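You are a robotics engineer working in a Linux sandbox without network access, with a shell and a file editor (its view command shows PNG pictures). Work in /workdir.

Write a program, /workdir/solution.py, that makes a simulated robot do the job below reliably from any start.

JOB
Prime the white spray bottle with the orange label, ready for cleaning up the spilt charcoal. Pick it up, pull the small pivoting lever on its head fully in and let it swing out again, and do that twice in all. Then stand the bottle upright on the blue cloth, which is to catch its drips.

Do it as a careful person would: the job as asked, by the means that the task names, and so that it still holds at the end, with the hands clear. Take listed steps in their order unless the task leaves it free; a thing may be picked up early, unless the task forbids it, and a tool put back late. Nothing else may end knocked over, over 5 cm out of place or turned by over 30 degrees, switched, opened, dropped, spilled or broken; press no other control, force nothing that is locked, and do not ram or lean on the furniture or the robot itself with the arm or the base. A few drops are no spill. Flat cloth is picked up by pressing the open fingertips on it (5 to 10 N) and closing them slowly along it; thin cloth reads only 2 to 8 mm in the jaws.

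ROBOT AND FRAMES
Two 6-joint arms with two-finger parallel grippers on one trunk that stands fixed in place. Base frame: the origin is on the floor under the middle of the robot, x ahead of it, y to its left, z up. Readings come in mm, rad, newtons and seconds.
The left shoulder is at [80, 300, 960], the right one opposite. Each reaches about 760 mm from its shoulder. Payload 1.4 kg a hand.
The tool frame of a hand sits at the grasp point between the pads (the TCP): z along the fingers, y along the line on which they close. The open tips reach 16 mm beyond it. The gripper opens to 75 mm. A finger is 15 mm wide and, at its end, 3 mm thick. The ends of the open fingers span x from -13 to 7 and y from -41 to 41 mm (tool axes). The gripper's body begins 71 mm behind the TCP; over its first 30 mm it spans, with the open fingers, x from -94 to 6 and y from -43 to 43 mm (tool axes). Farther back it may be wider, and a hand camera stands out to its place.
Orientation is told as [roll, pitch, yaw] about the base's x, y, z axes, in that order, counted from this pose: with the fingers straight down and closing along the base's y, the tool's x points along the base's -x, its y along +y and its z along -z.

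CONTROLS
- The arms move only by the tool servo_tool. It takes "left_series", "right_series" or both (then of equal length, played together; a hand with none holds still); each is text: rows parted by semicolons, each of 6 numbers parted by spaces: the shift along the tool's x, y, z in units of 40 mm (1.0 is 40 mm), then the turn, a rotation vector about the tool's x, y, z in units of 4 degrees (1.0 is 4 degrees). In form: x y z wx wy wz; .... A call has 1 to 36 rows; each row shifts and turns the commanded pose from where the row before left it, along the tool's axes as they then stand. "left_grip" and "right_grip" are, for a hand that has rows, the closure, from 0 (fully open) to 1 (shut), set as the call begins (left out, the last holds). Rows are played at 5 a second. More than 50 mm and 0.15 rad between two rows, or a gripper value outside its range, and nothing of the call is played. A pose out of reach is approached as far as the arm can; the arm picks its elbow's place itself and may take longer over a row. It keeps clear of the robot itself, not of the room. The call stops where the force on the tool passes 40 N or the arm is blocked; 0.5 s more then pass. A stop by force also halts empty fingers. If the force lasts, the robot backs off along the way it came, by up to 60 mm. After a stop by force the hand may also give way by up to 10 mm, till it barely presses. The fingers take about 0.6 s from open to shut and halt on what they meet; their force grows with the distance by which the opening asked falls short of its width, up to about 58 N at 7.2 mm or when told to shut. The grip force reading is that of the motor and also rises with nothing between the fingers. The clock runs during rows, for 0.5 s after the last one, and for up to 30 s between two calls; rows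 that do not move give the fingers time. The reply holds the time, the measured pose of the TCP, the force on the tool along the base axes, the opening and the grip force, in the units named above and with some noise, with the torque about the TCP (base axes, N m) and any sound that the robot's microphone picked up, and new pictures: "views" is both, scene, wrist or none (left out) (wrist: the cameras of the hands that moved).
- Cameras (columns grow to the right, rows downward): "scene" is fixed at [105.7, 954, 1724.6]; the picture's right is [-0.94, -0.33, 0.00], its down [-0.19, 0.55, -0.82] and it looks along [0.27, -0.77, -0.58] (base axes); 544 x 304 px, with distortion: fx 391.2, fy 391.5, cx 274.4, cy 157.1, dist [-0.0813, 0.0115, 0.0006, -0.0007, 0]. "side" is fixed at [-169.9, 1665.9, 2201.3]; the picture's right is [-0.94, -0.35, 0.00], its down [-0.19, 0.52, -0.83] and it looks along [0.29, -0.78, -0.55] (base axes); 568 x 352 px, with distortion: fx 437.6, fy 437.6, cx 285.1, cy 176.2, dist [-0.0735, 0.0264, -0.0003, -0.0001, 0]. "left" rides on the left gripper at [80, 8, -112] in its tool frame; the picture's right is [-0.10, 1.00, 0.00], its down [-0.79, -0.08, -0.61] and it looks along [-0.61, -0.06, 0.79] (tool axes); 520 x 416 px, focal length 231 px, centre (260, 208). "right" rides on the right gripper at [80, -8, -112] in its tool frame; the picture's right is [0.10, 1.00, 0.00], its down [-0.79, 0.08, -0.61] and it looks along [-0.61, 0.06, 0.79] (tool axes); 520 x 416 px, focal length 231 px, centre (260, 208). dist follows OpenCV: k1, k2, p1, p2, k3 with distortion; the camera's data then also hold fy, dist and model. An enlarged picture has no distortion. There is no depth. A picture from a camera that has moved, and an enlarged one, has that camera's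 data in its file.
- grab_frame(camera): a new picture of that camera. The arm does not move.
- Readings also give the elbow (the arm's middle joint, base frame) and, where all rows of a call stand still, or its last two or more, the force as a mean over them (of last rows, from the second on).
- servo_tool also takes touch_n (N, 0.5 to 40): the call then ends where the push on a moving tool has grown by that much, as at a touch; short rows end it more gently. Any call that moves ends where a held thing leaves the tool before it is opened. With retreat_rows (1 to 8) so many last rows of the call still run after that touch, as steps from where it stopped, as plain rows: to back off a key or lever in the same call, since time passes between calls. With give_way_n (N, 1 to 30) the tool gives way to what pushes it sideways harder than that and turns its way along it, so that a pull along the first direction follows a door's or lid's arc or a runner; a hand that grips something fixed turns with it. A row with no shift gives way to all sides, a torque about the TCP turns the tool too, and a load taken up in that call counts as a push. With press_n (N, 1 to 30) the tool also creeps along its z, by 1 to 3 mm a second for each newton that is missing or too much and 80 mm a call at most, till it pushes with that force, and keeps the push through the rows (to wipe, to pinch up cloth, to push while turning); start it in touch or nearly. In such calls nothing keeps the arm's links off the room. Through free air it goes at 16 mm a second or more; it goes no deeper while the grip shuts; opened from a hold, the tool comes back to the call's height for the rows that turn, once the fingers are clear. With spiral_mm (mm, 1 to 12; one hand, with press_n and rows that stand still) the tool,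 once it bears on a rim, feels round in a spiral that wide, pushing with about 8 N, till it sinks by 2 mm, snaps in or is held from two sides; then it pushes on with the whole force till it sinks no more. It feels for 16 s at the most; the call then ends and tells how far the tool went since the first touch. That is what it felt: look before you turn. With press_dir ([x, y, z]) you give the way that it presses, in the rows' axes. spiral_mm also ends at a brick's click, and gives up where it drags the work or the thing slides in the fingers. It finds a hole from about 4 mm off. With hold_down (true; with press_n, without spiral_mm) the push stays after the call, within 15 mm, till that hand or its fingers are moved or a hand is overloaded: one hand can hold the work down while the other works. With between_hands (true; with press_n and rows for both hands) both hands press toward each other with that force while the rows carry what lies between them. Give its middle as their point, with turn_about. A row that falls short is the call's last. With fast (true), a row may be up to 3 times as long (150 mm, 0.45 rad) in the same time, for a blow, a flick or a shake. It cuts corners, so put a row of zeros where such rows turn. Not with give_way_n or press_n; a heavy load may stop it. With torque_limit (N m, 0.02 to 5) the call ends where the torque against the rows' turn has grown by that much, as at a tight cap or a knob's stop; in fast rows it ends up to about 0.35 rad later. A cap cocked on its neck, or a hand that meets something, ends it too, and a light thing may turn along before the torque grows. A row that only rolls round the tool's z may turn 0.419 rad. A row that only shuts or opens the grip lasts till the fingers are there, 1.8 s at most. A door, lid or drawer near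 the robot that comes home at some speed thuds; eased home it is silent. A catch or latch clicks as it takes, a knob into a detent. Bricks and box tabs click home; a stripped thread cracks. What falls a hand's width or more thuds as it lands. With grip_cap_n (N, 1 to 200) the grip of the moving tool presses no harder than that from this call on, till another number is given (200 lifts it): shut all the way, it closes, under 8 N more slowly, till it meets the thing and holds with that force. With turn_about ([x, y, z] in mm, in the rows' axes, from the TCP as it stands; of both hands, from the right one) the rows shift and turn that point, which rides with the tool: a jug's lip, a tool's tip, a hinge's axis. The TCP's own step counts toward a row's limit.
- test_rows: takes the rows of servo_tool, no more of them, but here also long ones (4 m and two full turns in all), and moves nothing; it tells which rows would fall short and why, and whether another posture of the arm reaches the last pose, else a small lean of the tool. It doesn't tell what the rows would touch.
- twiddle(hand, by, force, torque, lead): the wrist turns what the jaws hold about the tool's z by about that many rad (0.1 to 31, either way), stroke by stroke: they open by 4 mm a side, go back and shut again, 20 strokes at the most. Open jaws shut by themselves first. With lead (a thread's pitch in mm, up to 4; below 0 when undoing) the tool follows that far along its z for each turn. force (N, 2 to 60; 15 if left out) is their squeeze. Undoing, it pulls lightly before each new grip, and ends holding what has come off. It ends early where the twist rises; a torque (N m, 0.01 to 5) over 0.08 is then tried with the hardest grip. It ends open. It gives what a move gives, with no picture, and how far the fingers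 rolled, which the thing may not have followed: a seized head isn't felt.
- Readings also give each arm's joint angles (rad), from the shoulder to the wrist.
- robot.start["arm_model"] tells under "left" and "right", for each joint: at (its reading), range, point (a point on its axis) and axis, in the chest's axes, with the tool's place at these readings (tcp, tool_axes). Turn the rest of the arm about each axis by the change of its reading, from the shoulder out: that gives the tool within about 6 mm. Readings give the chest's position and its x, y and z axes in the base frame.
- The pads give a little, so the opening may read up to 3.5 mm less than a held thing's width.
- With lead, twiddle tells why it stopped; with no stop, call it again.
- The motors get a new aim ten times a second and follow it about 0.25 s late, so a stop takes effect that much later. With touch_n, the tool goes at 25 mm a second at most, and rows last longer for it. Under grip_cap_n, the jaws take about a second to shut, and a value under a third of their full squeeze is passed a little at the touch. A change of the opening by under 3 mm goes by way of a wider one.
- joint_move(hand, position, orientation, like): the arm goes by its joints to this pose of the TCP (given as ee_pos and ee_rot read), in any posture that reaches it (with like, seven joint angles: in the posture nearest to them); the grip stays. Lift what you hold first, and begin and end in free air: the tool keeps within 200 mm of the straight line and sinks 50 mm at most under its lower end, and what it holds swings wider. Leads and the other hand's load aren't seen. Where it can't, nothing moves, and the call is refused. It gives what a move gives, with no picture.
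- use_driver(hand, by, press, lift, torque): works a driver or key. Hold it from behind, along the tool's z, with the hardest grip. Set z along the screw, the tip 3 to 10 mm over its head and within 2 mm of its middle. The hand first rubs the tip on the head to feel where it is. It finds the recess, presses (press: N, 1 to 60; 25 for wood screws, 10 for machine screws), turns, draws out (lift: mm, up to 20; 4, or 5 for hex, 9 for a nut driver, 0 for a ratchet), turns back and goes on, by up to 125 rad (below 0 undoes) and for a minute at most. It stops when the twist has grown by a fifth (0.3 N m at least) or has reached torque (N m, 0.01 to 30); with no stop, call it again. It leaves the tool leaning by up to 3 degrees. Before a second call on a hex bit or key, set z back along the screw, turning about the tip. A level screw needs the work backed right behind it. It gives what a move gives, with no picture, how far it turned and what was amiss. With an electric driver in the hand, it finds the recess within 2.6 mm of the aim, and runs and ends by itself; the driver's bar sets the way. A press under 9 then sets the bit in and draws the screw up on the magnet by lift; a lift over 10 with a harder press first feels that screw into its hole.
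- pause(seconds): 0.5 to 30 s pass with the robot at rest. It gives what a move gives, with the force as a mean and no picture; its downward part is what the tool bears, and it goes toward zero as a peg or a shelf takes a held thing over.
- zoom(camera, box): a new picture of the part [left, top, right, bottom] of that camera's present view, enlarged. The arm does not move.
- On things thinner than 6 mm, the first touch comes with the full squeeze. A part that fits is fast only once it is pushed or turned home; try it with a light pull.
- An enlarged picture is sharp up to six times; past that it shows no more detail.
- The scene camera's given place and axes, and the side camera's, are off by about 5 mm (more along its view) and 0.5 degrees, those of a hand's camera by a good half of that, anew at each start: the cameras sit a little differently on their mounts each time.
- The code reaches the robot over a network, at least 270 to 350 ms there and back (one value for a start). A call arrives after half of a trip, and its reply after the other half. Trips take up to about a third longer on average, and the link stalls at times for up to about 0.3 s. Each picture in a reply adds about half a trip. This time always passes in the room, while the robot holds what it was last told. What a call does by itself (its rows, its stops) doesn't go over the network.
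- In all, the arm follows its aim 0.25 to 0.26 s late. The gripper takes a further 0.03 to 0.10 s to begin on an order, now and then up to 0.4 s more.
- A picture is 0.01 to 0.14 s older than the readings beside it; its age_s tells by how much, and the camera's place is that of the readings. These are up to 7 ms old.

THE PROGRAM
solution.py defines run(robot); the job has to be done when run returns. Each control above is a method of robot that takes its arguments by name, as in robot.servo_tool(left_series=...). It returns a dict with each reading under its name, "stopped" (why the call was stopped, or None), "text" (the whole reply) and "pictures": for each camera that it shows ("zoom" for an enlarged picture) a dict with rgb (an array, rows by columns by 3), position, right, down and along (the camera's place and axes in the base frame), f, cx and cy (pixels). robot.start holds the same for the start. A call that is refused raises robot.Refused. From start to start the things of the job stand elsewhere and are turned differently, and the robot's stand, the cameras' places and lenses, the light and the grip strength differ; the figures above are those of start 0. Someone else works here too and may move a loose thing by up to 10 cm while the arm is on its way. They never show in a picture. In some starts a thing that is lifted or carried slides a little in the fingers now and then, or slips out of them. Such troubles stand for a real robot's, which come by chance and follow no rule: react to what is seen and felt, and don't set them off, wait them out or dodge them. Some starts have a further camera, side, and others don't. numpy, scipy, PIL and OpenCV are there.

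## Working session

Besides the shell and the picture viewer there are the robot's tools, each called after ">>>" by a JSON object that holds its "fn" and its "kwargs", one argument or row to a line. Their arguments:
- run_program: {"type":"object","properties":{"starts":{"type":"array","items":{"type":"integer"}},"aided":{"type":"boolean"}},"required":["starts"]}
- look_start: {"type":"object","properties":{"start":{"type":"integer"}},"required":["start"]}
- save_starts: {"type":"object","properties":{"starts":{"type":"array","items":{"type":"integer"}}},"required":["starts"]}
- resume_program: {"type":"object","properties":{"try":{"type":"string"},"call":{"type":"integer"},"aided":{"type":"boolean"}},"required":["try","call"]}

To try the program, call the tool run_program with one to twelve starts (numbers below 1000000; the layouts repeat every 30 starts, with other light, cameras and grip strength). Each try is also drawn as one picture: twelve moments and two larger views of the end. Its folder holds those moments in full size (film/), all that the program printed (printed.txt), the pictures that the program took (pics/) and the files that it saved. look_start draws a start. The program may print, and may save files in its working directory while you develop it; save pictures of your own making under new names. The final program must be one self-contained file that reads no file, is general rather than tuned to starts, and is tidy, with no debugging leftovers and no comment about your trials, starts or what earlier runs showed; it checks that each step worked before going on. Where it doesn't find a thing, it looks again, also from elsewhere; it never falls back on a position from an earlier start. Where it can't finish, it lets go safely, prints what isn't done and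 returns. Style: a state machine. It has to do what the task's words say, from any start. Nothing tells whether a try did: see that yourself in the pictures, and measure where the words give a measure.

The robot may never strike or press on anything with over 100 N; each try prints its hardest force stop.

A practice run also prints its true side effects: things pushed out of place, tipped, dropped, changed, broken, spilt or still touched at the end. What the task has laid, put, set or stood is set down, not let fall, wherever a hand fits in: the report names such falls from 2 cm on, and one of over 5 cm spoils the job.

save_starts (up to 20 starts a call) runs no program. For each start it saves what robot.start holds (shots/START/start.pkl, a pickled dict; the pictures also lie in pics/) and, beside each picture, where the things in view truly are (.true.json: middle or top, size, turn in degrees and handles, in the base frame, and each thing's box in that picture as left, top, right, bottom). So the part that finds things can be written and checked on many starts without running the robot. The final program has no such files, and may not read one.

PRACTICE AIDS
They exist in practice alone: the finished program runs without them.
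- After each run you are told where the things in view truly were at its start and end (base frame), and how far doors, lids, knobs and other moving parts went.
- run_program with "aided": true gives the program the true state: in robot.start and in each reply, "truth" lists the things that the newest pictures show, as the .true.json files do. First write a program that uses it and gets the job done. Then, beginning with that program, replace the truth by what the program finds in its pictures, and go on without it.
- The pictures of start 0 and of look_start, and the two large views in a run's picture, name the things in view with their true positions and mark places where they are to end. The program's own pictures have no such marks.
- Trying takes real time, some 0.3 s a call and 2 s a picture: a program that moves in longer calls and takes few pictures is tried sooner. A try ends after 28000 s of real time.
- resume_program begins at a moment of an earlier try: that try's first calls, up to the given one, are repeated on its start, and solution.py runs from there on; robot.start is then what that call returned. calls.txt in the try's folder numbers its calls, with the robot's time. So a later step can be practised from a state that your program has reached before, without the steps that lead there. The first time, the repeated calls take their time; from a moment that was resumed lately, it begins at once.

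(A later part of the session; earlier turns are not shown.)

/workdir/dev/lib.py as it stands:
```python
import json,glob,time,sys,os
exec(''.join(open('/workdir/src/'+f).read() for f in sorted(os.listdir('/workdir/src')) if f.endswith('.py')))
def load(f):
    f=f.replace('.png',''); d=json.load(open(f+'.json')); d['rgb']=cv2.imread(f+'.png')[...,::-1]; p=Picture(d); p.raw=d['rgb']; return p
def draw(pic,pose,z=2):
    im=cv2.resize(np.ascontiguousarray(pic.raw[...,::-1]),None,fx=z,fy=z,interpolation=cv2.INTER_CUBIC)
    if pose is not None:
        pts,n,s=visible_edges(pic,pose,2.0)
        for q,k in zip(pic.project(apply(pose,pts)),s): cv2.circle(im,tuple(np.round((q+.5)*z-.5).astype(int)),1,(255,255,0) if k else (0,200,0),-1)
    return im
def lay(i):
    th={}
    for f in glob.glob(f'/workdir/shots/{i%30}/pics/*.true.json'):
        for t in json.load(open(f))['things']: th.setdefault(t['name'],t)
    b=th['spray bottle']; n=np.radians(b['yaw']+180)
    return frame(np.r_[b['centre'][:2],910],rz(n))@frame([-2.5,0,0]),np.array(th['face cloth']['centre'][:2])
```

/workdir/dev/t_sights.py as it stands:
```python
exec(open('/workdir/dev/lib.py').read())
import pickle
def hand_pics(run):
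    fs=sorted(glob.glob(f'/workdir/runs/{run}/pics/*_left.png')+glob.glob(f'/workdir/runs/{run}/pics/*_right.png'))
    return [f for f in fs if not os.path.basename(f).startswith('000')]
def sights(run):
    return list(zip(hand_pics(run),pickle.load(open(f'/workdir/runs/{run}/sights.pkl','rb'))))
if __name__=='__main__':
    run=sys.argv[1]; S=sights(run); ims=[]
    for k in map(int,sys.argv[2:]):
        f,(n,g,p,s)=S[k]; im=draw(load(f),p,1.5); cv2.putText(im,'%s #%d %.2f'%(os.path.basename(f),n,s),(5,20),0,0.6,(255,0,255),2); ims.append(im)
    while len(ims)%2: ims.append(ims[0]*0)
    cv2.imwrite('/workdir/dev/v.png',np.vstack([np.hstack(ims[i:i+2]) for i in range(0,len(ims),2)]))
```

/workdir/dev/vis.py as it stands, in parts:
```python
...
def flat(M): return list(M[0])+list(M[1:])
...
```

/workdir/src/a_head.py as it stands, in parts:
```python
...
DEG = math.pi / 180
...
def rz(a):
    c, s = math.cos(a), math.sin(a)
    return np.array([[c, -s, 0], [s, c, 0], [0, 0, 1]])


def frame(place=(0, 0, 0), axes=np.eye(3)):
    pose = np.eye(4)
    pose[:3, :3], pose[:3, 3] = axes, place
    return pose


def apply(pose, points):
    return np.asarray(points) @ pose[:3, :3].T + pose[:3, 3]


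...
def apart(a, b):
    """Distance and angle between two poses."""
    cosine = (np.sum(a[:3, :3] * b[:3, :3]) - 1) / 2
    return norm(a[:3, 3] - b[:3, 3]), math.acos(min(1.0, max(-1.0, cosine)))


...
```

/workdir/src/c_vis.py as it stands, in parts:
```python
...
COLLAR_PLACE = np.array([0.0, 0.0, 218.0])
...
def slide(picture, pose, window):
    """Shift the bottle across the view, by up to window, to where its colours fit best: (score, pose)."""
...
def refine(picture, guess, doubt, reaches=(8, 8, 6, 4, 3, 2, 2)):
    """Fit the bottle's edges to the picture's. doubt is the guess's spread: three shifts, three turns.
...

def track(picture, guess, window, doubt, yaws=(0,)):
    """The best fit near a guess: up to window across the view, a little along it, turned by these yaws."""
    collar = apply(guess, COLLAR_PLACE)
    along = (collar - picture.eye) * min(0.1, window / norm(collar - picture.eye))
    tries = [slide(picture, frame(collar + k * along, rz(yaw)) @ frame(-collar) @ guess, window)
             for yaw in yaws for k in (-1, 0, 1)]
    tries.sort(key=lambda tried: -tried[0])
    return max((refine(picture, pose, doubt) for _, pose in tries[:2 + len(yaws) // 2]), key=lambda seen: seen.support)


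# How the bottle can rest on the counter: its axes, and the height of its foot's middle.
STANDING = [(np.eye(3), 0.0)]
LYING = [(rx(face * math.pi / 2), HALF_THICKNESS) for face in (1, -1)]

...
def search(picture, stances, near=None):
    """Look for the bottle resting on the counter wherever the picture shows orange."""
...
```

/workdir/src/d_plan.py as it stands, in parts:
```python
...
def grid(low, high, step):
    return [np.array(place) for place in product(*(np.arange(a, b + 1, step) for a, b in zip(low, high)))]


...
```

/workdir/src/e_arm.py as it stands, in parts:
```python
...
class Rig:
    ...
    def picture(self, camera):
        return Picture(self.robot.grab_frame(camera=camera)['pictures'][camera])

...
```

View /workdir/dev/v.png

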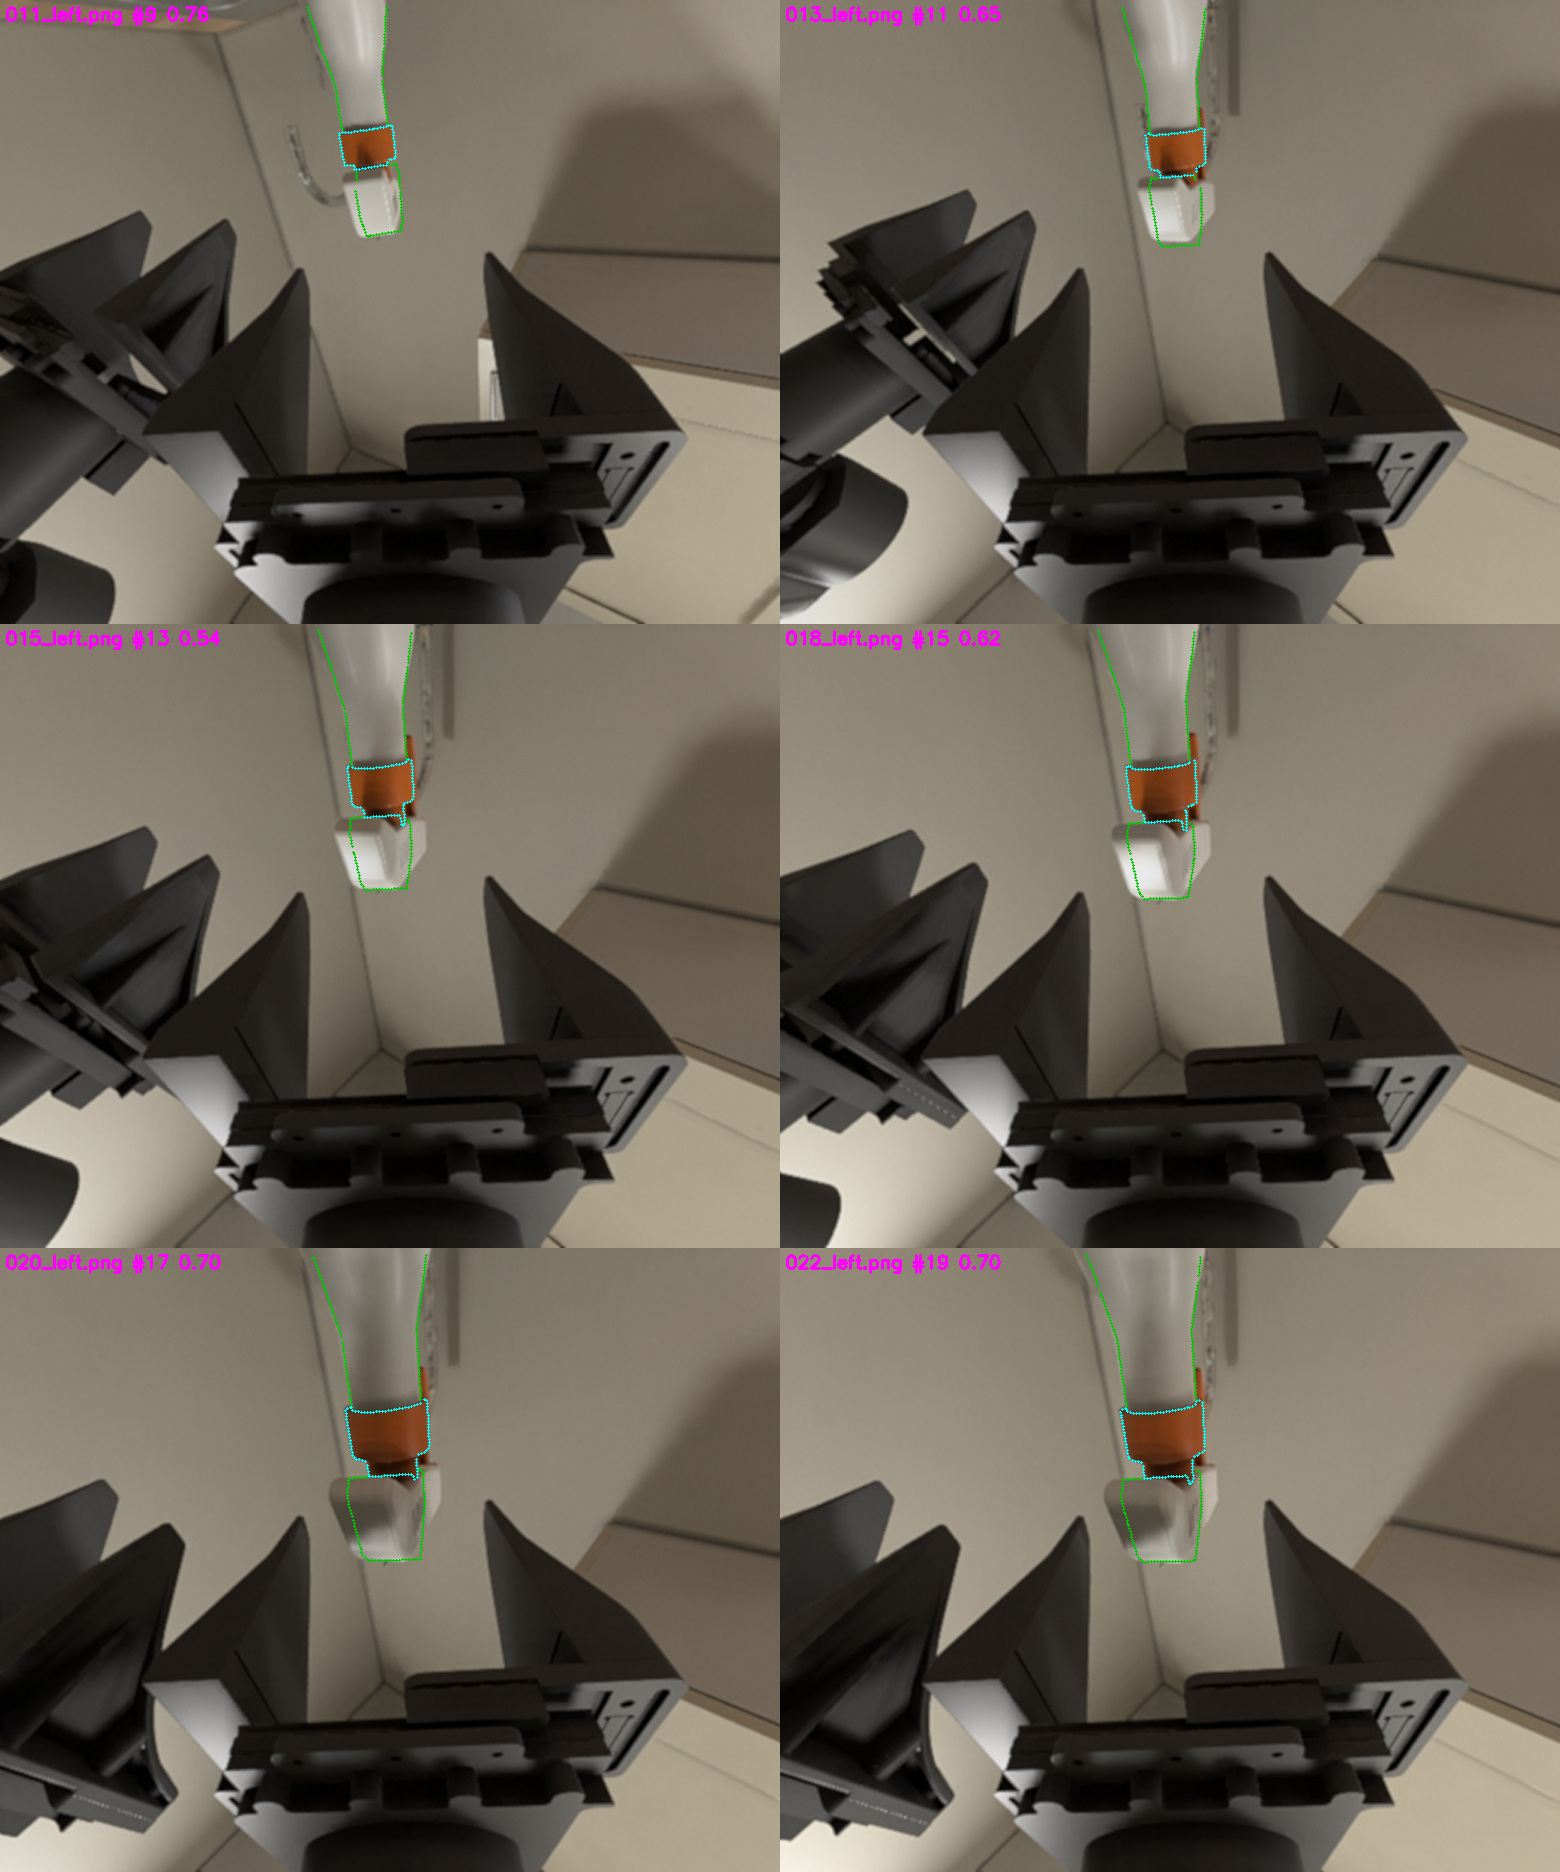

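```bash
cd /workdir; python3 - <<'E'
s=open('src/c_vis.py').read()
old=s[s.index("def track("):s.index("# How the bottle can rest")]
new='''def track(picture, guess, window, doubt, yaws=(0,)):
    """The best fit near a guess: up to window across the view, a little along it, turned by these yaws."""
    collar = apply(guess, COLLAR_PLACE)
    along = (collar - picture.eye) * min(0.1, window / norm(collar - picture.eye))
    fits = []
    for yaw in yaws:
        tries = [slide(picture, frame(collar + k * along, rz(yaw)) @ frame(-collar) @ guess, window) for k in (-1, 0, 1)]
        tries.sort(key=lambda tried: -tried[0])
        fits += [refine(picture, pose, doubt) for _, pose in tries[:2]]
    return max(fits, key=lambda seen: seen.support - 0.3 * apart(seen.pose, guess)[1])


'''
s=s.replace(old,new)
open('src/c_vis.py','w').write(s)
E
python3 dev/t_track.py
cat > dev/summ2.py <<'E'
import sys,glob,re,os
import numpy as np
for d in sorted(glob.glob('/workdir/runs/'+sys.argv[1]+'*'),key=lambda d:(d.split('/')[-1][:3],int(d.split('start')[-1]))):
    if not os.path.exists(d+'/log.txt'): continue
    L=open(d+'/log.txt').read().split('\n'); state=''; ev=[]; sup=[]; lead=[]; lift=[]; last=None; F=0; trig=[]; pin=[]; tcp=''; mv=[]
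    for l in L:
        m=re.match(r'([A-Z_]+) bottle',l)
        if m: state=m.group(1); ev.append(state[:2].lower() if state not in('RECOVER',) else 'REC')
        m=re.search(r'sight ([\d.]+) moved (\S+) (\S+) (\S+) / ([\d.]+)',l)
        if m: sup.append(float(m.group(1))); mv.append(float(m.group(5)))
        m=re.search(r'lead \d+ ([\d.]+)',l)
        if m: lead.append(float(m.group(1)))
        m=re.search(r'tcp in bottle \[(.*?)\]',l)
        if m: tcp=m.group(1)
        m=re.search(r'rows 1.0 .* open (\S+) (\S+)',l)
        if m: pin.append('%s(%s)'%(m.group(1) if ' l ' in l else m.group(2),' '.join(tcp.split()[:3])))
        m=re.search(r' F (\S+) (\S+) (\S+)',l)
        if m: F=max(F,np.linalg.norm([float(x) for x in m.groups()]))
        m=re.search(r'TRUE \[(.*?)\] (\S+) (\S+)',l)
        if m:
            p=np.array([float(x) for x in m.group(1).split(',')])
            if last is not None and state in('READY','SURVEY','PICK','RECOVER','PARK') and np.linalg.norm(p-last)>8: ev.append('MOVED%s'%(p-last).astype(int).tolist())
            if m.group(3) not in('None',) and float(m.group(3))>2: trig.append('%s@%d'%(m.group(3),p[2]-1045))
            last=p
        if 'SETBACK' in l: ev.append('<%s>'%l.replace('  SETBACK ','').replace('; the commanded pose is now the measured one','').replace('stopped in ','').replace('the held thing left the tool','slip')[:60])
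    print(d.split('/')[-1],' '.join(ev)); print('     sup %s turn %.0f lead %.1f F %.0f trig %s'%(np.round(sorted(sup)[:2],2),max(mv+[0]),max(lead+[0]),F,trig),'grips',' '.join(pin))
E
python3 dev/summ2.py 015
```

```text
013_start30 17 sup old 0.72 new 0.76 min [0.61 0.62 0.63] jump 2.2 max 6.5 ang 0.61 max 1.2 diff max 3.0
013_start47 35 sup old 0.69 new 0.73 min [0.52 0.56 0.6 ] jump 1.7 max 3.9 ang 0.51 max 1.1 diff max 20.7
015_start61 24 sup old 0.73 new 0.76 min [0.55 0.55 0.55] jump 1.6 max 5.3 ang 0.73 max 2.7 diff max 2.3
015_start62 35 sup old 0.49 new 0.65 min [0.38 0.47 0.48] jump 2.5 max 6.3 ang 1.02 max 1.9 diff max 18.6
015_start63 14 sup old 0.74 new 0.78 min [0.7  0.71 0.72] jump 3.2 max 7.2 ang 0.53 max 1.4 diff max 0.9
015_start66 18 sup old 0.64 new 0.72 min [0.64 0.65 0.66] jump 1.7 max 3.6 ang 0.48 max 0.9 diff max 13.1
015_start68 45 sup old 0.71 new 0.75 min [0.08 0.59 0.61] jump 1.9 max 6.7 ang 0.53 max 1.3 diff max 3.3
015_start72 20 sup old 0.75 new 0.78 min [0.63 0.64 0.64] jump 2.4 max 6.8 ang 0.69 max 1.2 diff max 3.7
015_start81 22 sup old 0.70 new 0.77 min [0.65 0.66 0.66] jump 1.8 max 3.1 ang 0.62 max 1.8 diff max 2.9
015_start83 22 sup old 0.63 new 0.65 min [0.47 0.48 0.49] jump 2.1 max 5.2 ang 0.92 max 2.4 diff max 2.1
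ALL [0.672 0.729 2.047 0.668 1.774]
015_start61 re su pi li <row 13 (right hand): slip> REC su pi li pu de su pa
     sup [0.52 0.55] turn 9 lead 14.8 F 12 trig ['20.0@25', '20.0@25'] grips 24.0(6 -1 249) 23.7(5 1 252) 52.7(15 5 205) 52.9(15 5 205)
015_start62 re su pi <the right camera does not show the bottle where it was> REC su pi <the right camera does not show the bottle where it was> REC su pi <the right camera does not show the bottle where it was> REC su pi <the right camera does not show the bottle where it was> REC su pi <the right camera does not show the bottle where it was> REC su pi <the right camera does not show the bottle where it was> REC su pi <the right camera does not show the bottle where it was> REC su pi <the right camera does not show the bottle where it was> REC su pi <the right camera does not show the bottle where it was> REC su pi <the right camera does not show the bottle where it was> REC
     sup [0.13 0.26] turn 4 lead 0.0 F 9 trig [] grips 
015_start63 re su pi li pu de su pa
     sup [0.62 0.66] turn 7 lead 14.5 F 13 trig ['20.0@31', '20.0@32'] grips 24.0(4 -5 251) 49.2(17 1 206) 49.2(17 1 206)
015_start66 re su pi li pu de su pa
     sup [0.54 0.56] turn 14 lead 14.3 F 13 trig ['20.0@31', '20.0@32'] grips 24.0(5 -1 251) 49.3(17 -2 196) 48.9(17 -2 196)
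015_start68 re su pi li <row 16 (right hand): slip> REC su pi li pu de su pi li <row 16 (left hand): slip> REC su pi li <the left camera does not show the bottle where it was> REC <row 1 (left hand): slip> REC su pi li de su pa
     sup [0.07 0.53] turn 2 lead 13.1 F 18 trig ['20.0@41', '20.0@41'] grips 23.8(3 0 254) 24.1(4 0 251) 49.5(16 -1 203) 49.6(16 -1 203) 24.0(-0 1 253) 24.2(0 1 251) 24.0(1 1 252)
015_start72 re su pi li pu de su pa
     sup [0.57 0.62] turn 8 lead 14.8 F 14 trig ['20.0@35', '20.0@35'] grips 24.1(7 1 252) 52.7(18 -2 204) 52.5(18 -2 204)
015_start81 re su pi li <row 15 (right hand): slip> REC su pi li pu de su pa
     sup [0.54 0.57] turn 8 lead 13.0 F 14 trig ['20.0@44', '20.0@44'] grips 24.0(5 0 252) 23.9(5 1 252) 50.0(17 1 203) 49.9(17 1 203)
015_start83 re su pi li <row 14 (left hand): slip> REC su pi li pu de su pa
     sup [0.46 0.46] turn 6 lead 13.0 F 13 trig ['20.0@28', '20.0@28'] grips 23.8(6 -0 253) 23.8(5 -1 252) 51.0(16 -1 203) 50.4(16 -1 203)
```

```bash
cd /workdir; cat > dev/t_fric.py <<'E'
exec(open('/workdir/dev/lib.py').read())
import pickle
import matplotlib; matplotlib.use('Agg'); import matplotlib.pyplot as plt
fig,ax=plt.subplots(2,3,figsize=(15,9))
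for d in sorted(glob.glob('/workdir/runs/%s*/friction.pkl'%sys.argv[1])):
    D=[x for x in pickle.load(open(d,'rb')) if x[1]==0 and x[6]<=4]
    q0,q1,a0,a1=[np.array([x[k] for x in D])/DEG for k in (2,3,4,5)]
    for j in range(6):
        a=ax.flat[j]; a.plot((q1-q0)[:,j],(a1-q1)[:,j],'.',label=d.split('/')[-2][4:]); a.set_xlim(-5,5); a.set_ylim(-3,3); a.grid(True); a.set_title('J%d: moved vs aim-pos'%(j+1))
ax.flat[0].legend(); plt.tight_layout(); plt.savefig('/workdir/dev/v.png',dpi=90)
E
python3 dev/t_fric.py 015
```

```text
Traceback (most recent call last):
  File "/workdir/dev/t_fric.py", line 3, in <module>
    import matplotlib; matplotlib.use('Agg'); import matplotlib.pyplot as plt
    ^^^^^^^^^^^^^^^^^
ModuleNotFoundError: No module named 'matplotlib'
```

View /workdir/dev/v.png

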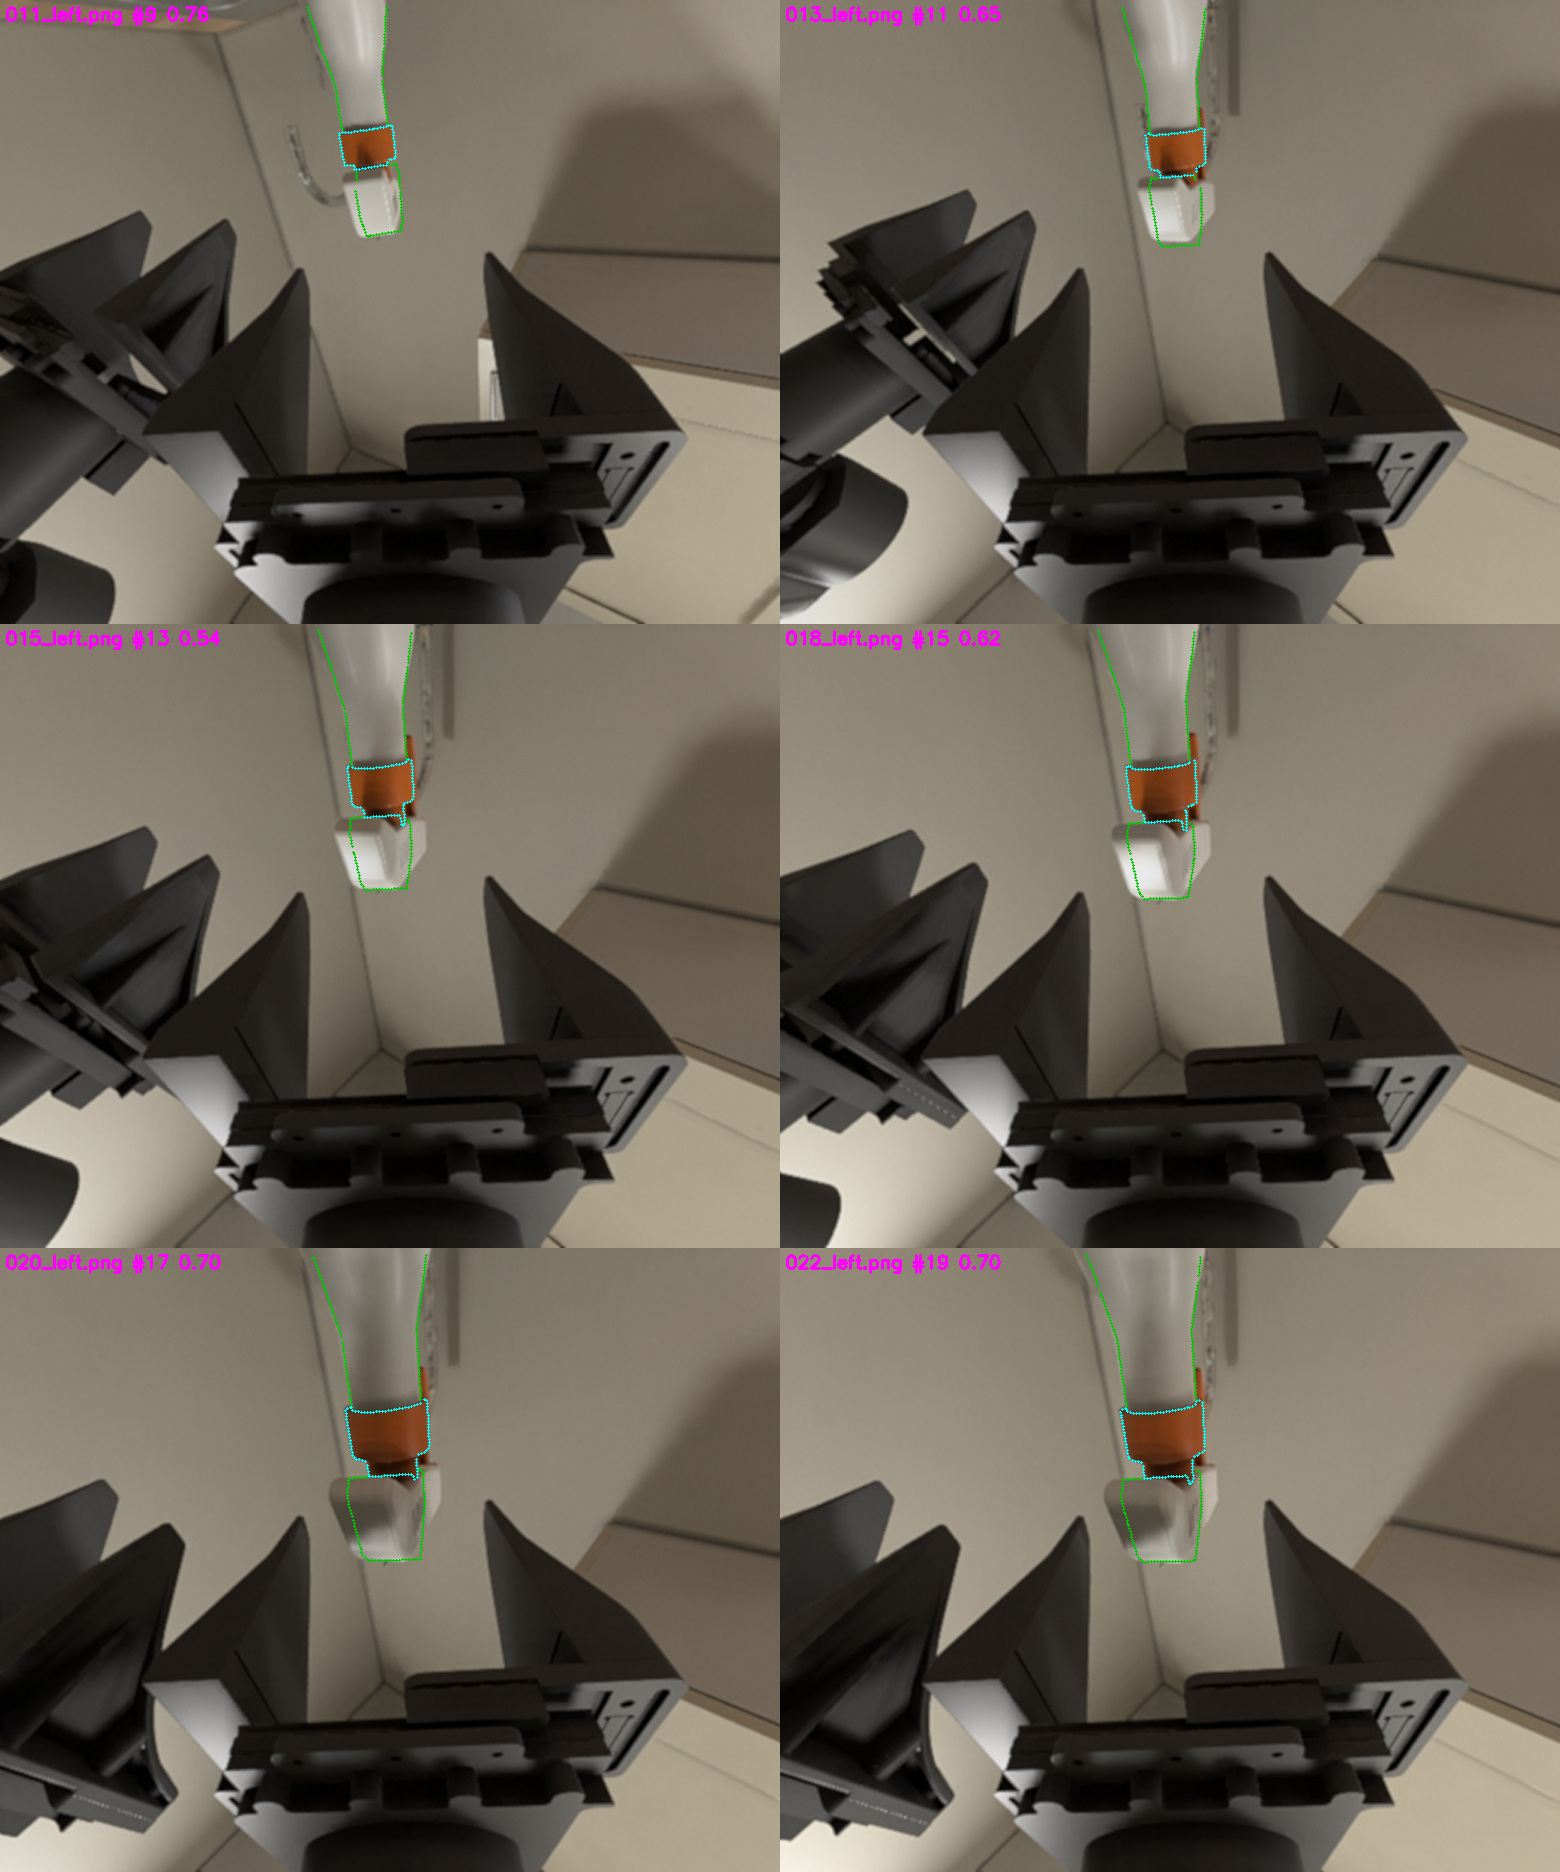

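```bash
cd /workdir; cat > dev/t_fric.py <<'E'
exec(open('/workdir/dev/lib.py').read())
import pickle
for d in sorted(glob.glob('/workdir/runs/%s*/friction.pkl'%sys.argv[1])):
  for name in ('left','right'):
    D=[x for x in pickle.load(open(d,'rb')) if x[1]==0 and x[6]<=9 and x[0]==name]
    if len(D)<5: continue
    q0,q1,a0,a1=[np.array([x[k] for x in D])/DEG for k in (2,3,4,5)]
    o=[]
    for j in range(6):
        mv=(q1-q0)[:,j]; e=(a1-q1)[:,j]; up=e[mv>0.4]; dn=e[mv<-0.4]
        o.append('%5.2f±%.2f/%5.2f±%.2f'%(np.median(up) if len(up) else np.nan,up.std() if len(up) else 0,np.median(dn) if len(dn) else np.nan,dn.std() if len(dn) else 0))
    print(d.split('/')[-2][9:],name[0],' | '.join(o))
E
python3 dev/t_fric.py 015 2>/dev/null; grep -A22 '^PUMP' runs/015_start66/log.txt | grep -v sight | cut -c1-150; sed -n '/^PUMP/,/^DEL/p' runs/015_start66/log.txt | grep 'tcp in' | cut -c1-70
```

```text
61 l  0.11±0.00/-0.19±0.03 |  0.58±0.12/-0.34±0.17 |  0.51±0.27/-0.46±0.13 |  0.39±0.23/-0.54±0.31 |  0.39±0.07/-0.39±0.00 |  0.36±0.00/-0.22±0.01
61 r  0.23±0.06/-0.28±0.08 |  0.66±0.51/-0.92±0.02 |  0.14±0.29/-1.10±0.61 |  1.27±0.34/-0.50±0.09 |  0.21±0.09/-0.47±0.00 |  0.30±0.14/-0.43±0.16
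62 r  0.23±0.12/-0.08±0.35 |  0.36±0.11/-0.32±0.20 |  0.25±0.33/-0.69±0.21 |  0.71±0.28/-0.54±0.27 |  0.44±0.36/-0.11±0.25 |  0.24±0.13/-0.23±0.10
63 l  0.12±0.09/-0.14±0.15 |  0.49±0.12/-0.75±0.09 |  0.42±0.19/-0.73±0.14 |  0.72±0.20/ 0.11±0.26 |  0.19±0.05/-0.37±0.14 |  0.27±0.09/-0.01±0.04
63 r  0.14±0.01/-0.10±0.12 |  0.42±0.08/-0.60±0.00 |  0.52±0.00/-0.13±0.16 | -0.14±0.19/-0.30±0.07 |  0.23±0.03/-0.56±0.00 |  0.43±0.15/-0.13±0.17
66 l  0.92±0.00/-0.13±0.12 |  0.87±0.14/-0.37±0.20 |  0.16±0.46/-1.07±0.26 |  0.91±0.41/-0.31±0.08 |  0.67±0.39/-0.18±0.21 |  0.22±0.13/-0.31±0.13
66 r   nan±0.00/-0.29±0.11 |  0.56±0.15/-0.44±0.00 |  0.30±0.17/-0.36±0.22 |  0.61±0.05/-0.48±0.33 |   nan±0.00/-0.58±0.24 |   nan±0.00/-0.18±0.11
68 l  0.23±0.14/-0.40±0.34 |  0.58±0.14/-0.44±0.27 |  0.19±0.31/-0.58±0.25 |  0.73±0.76/-0.37±0.56 |  0.16±0.17/-0.38±0.40 |  0.32±0.20/-0.15±0.31
68 r  0.01±0.18/-0.40±0.18 |  0.44±0.17/-0.49±0.17 |  0.13±0.00/-0.62±0.35 |  0.45±0.35/-0.37±0.33 |  0.09±0.28/-0.43±0.19 |  0.27±0.22/-0.56±0.21
72 l  1.96±0.00/-0.19±0.10 |  0.38±0.23/-0.50±0.31 |  0.41±0.19/-0.07±0.54 |  0.10±0.30/-0.09±0.19 |  2.32±0.00/-0.25±0.16 |  0.12±0.28/-0.10±0.03
72 r  0.08±0.06/-0.35±0.06 |  0.82±0.09/-0.39±0.11 |  0.55±0.07/-0.70±0.18 |  0.39±0.30/-0.75±0.26 |  0.13±0.23/-0.18±0.00 |   nan±0.00/-0.41±0.12
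81 l  0.25±0.00/-0.21±0.09 |  0.51±0.03/-0.56±0.02 |  0.55±0.17/-0.75±0.16 |  0.53±0.00/ 0.04±0.31 |  0.26±0.09/-0.20±0.00 |  0.50±0.00/-0.29±0.02
81 r  0.13±0.05/-0.21±0.18 |  0.84±0.26/-0.62±0.00 |  0.15±0.06/-0.92±0.24 |  0.68±0.26/-0.54±0.22 |  0.23±0.12/-0.26±0.00 |  0.32±0.08/-0.34±0.00
83 l  0.31±0.05/-0.31±0.24 |  0.72±0.15/ 0.16±0.54 |   nan±0.00/-0.58±0.20 |  0.62±0.54/-0.55±0.00 |  0.36±0.21/-0.27±0.24 |  0.20±0.12/-0.47±0.16
83 r  0.17±0.00/-0.37±0.20 |  0.33±0.09/-0.60±0.06 |  0.75±0.00/-0.45±0.33 |  0.24±0.38/-0.39±0.19 |  0.14±0.00/-0.54±0.30 |  0.38±0.09/-0.39±0.29
PUMP bottle [517 108 938 yaw -49 tilt 2.3 1.6] cloth 531 130
  #29 47s r 13 rows  [440 19 1148 yaw 41 dip -20.3 roll 0.1] open 23.9 74.7 F -2 -1 0 0.0  
     tcp in bottle [4 -131 206 yaw 88 dip -21.9 roll 3.1] bottle [537 97 939 yaw -48 tilt -0.7 3.3]
  #31 49s r 5 rows  [496 53 1148 yaw 42 dip -21.6 roll -2.3] open 23.9 74.7 F -6 -4 -0 0.0  
     tcp in bottle [13 -68 206 yaw 89 dip -22.6 roll 0.5] bottle [542 97 941 yaw -48 tilt -1.1 2.8]
  #33 51s r 2 rows  [520 68 1146 yaw 43 dip -22.2 roll -2.8] open 23.9 74.7 F -6 -4 -1 0.0  
    TRUE [526.0, 108.0, 1073.0] 132.0 -0.0
     tcp in bottle [17 -39 204 yaw 90 dip -23.1 roll -0.1] bottle [542 98 941 yaw -48 tilt -1.2 2.6]
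  #35 53s r 3 rows  [548 93 1146 yaw 44 dip -22.2 roll -3.2] open 23.9 74.7 F -5 -4 -0 0.1  
     tcp in bottle [19 0 206 yaw 90 dip -23.0 roll 0.1] bottle [541 96 939 yaw -47 tilt -1.7 3.0]
  #37 54s r 1 rows  [546 94 1141 yaw 44 dip -21.7 roll -3.2] open 23.9 74.7 F 3 2 1 0.1  
     tcp in bottle [18 -1 200 yaw 90 dip -22.7 roll 0.3] bottle [540 97 941 yaw -47 tilt -1.7 3.2]
  #39 56s r 1 rows  [545 94 1141 yaw 44 dip -21.6 roll -3.4] open 23.9 74.7 F 4 3 0 0.1  
     tcp in bottle [18 -0 201 yaw 89 dip -22.4 roll 0.3] bottle [540 96 939 yaw -47 tilt -2.0 3.2]
  #41 58s r 1 rows  [544 94 1139 yaw 44 dip -21.7 roll -3.6] open 23.9 74.7 F 4 4 -0 0.1  
     tcp in bottle [17 -2 196 yaw 90 dip -22.5 roll -0.1] bottle [540 97 942 yaw -47 tilt -1.8 3.2]
     tcp in bottle [4 -131 206 yaw 88 dip -21.9 roll 3.1] bottle [537 
     tcp in bottle [13 -68 206 yaw 89 dip -22.6 roll 0.5] bottle [542 
     tcp in bottle [17 -39 204 yaw 90 dip -23.1 roll -0.1] bottle [542
     tcp in bottle [19 0 206 yaw 90 dip -23.0 roll 0.1] bottle [541 96
     tcp in bottle [18 -1 200 yaw 90 dip -22.7 roll 0.3] bottle [540 9
     tcp in bottle [18 -0 201 yaw 89 dip -22.4 roll 0.3] bottle [540 9
     tcp in bottle [17 -2 196 yaw 90 dip -22.5 roll -0.1] bottle [540 
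```

```bash
cd /workdir; sed -n '/^PICK/,/^PUMP/p' runs/015_start72/log.txt | grep -v sight | cut -c1-150
```

```text
PICK bottle [536 -176 914 yaw -38 tilt -0.1 0.3] cloth 576 181
  #8 20s l 17 rows  [445 -105 1175 yaw -38 dip 6.2 roll 0.1] open 74.8 75.0 F -3 4 -3 0.0  
     tcp in bottle [-115 -8 284 yaw -1 dip 4.7 roll -0.7] bottle [538 -161 888 yaw -37 tilt 0.8 -1.5]
  #10 22s l 5 rows  [490 -130 1150 yaw -37 dip 7.0 roll 0.5] open 74.8 75.0 F -8 7 -4 0.0  
     tcp in bottle [-67 -2 257 yaw -0 dip 5.6 roll -0.4] bottle [542 -162 892 yaw -37 tilt 0.6 -1.6]
  #12 24s l 3 rows  [522 -152 1150 yaw -37 dip 7.2 roll 0.9] open 74.8 75.0 F -9 8 -6 0.0  
     tcp in bottle [-27 0 256 yaw 1 dip 5.9 roll 0.6] bottle [539 -164 893 yaw -37 tilt 0.8 -1.0]
  #14 26s l 1 rows  [522 -153 1143 yaw -37 dip 7.7 roll 0.5] open 74.8 75.0 F 4 -5 3 0.0  
     tcp in bottle [-26 -1 249 yaw 0 dip 6.6 roll 0.8] bottle [539 -166 894 yaw -37 tilt 1.0 -0.4]
  #16 28s l 1 rows  [522 -150 1140 yaw -37 dip 7.9 roll -0.0] open 74.8 75.0 F -0 -1 -2 0.0  
     tcp in bottle [-28 1 245 yaw 0 dip 7.1 roll 0.3] bottle [540 -167 894 yaw -37 tilt 0.9 -0.3]
  #18 30s l 1 rows  [521 -151 1144 yaw -38 dip 7.5 roll -0.2] open 74.8 75.0 F -1 -1 -3 0.0  
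     tcp in bottle [-28 -0 250 yaw -0 dip 6.8 roll 0.4] bottle [540 -168 894 yaw -37 tilt 0.9 0.0]
  #20 32s l 3 rows  [541 -168 1163 yaw -37 dip 5.0 roll -1.0] open 74.8 75.0 F -2 0 -0 0.1  
     tcp in bottle [-3 -1 267 yaw -0 dip 4.0 roll -1.2] bottle [541 -166 896 yaw -37 tilt 0.6 -0.7]
  #22 34s l 2 rows  [548 -172 1152 yaw -37 dip 6.2 roll -0.0] open 74.8 75.0 F -9 9 -6 0.1  
     tcp in bottle [4 2 255 yaw 1 dip 5.6 roll -0.8] bottle [544 -166 897 yaw -38 tilt -0.0 -1.0]
  #24 36s l 1 rows  [549 -172 1149 yaw -38 dip 6.5 roll 0.8] open 74.8 75.0 F -1 1 0 0.0  
     tcp in bottle [7 1 252 yaw 1 dip 5.9 roll -0.2] bottle [543 -165 896 yaw -38 tilt -0.1 -1.1]
  #26 39s l 4 rows 1.0 [549 -173 1147 yaw -38 dip 6.9 roll 0.9] open 24.1 75.0 F -2 1 0 56.5  
    TRUE [532.0, -175.0, 1045.0] 142.0 -0.0
LIFT bottle [543 -165 896 yaw -38 tilt -0.1 -1.1] cloth 576 181
  #27 47s l 34 rows  [570 122 1179 yaw -50 dip 8.2 roll -0.6] open 24.1 75.0 F 3 -1 -8 57.1  
    TRUE [552.0, 127.0, 1077.0] 130.0 -0.0
     err 4 0 -13 2.1 lead 82 14.8 model 12.8 margin 0.82
     tcp in bottle [6 0 250 yaw -1 dip 4.8 roll 0.4] bottle [554 135 929 yaw -49 tilt 2.9 -1.9]
PUMP bottle [554 135 929 yaw -49 tilt 2.9 -1.9] cloth 576 181
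```

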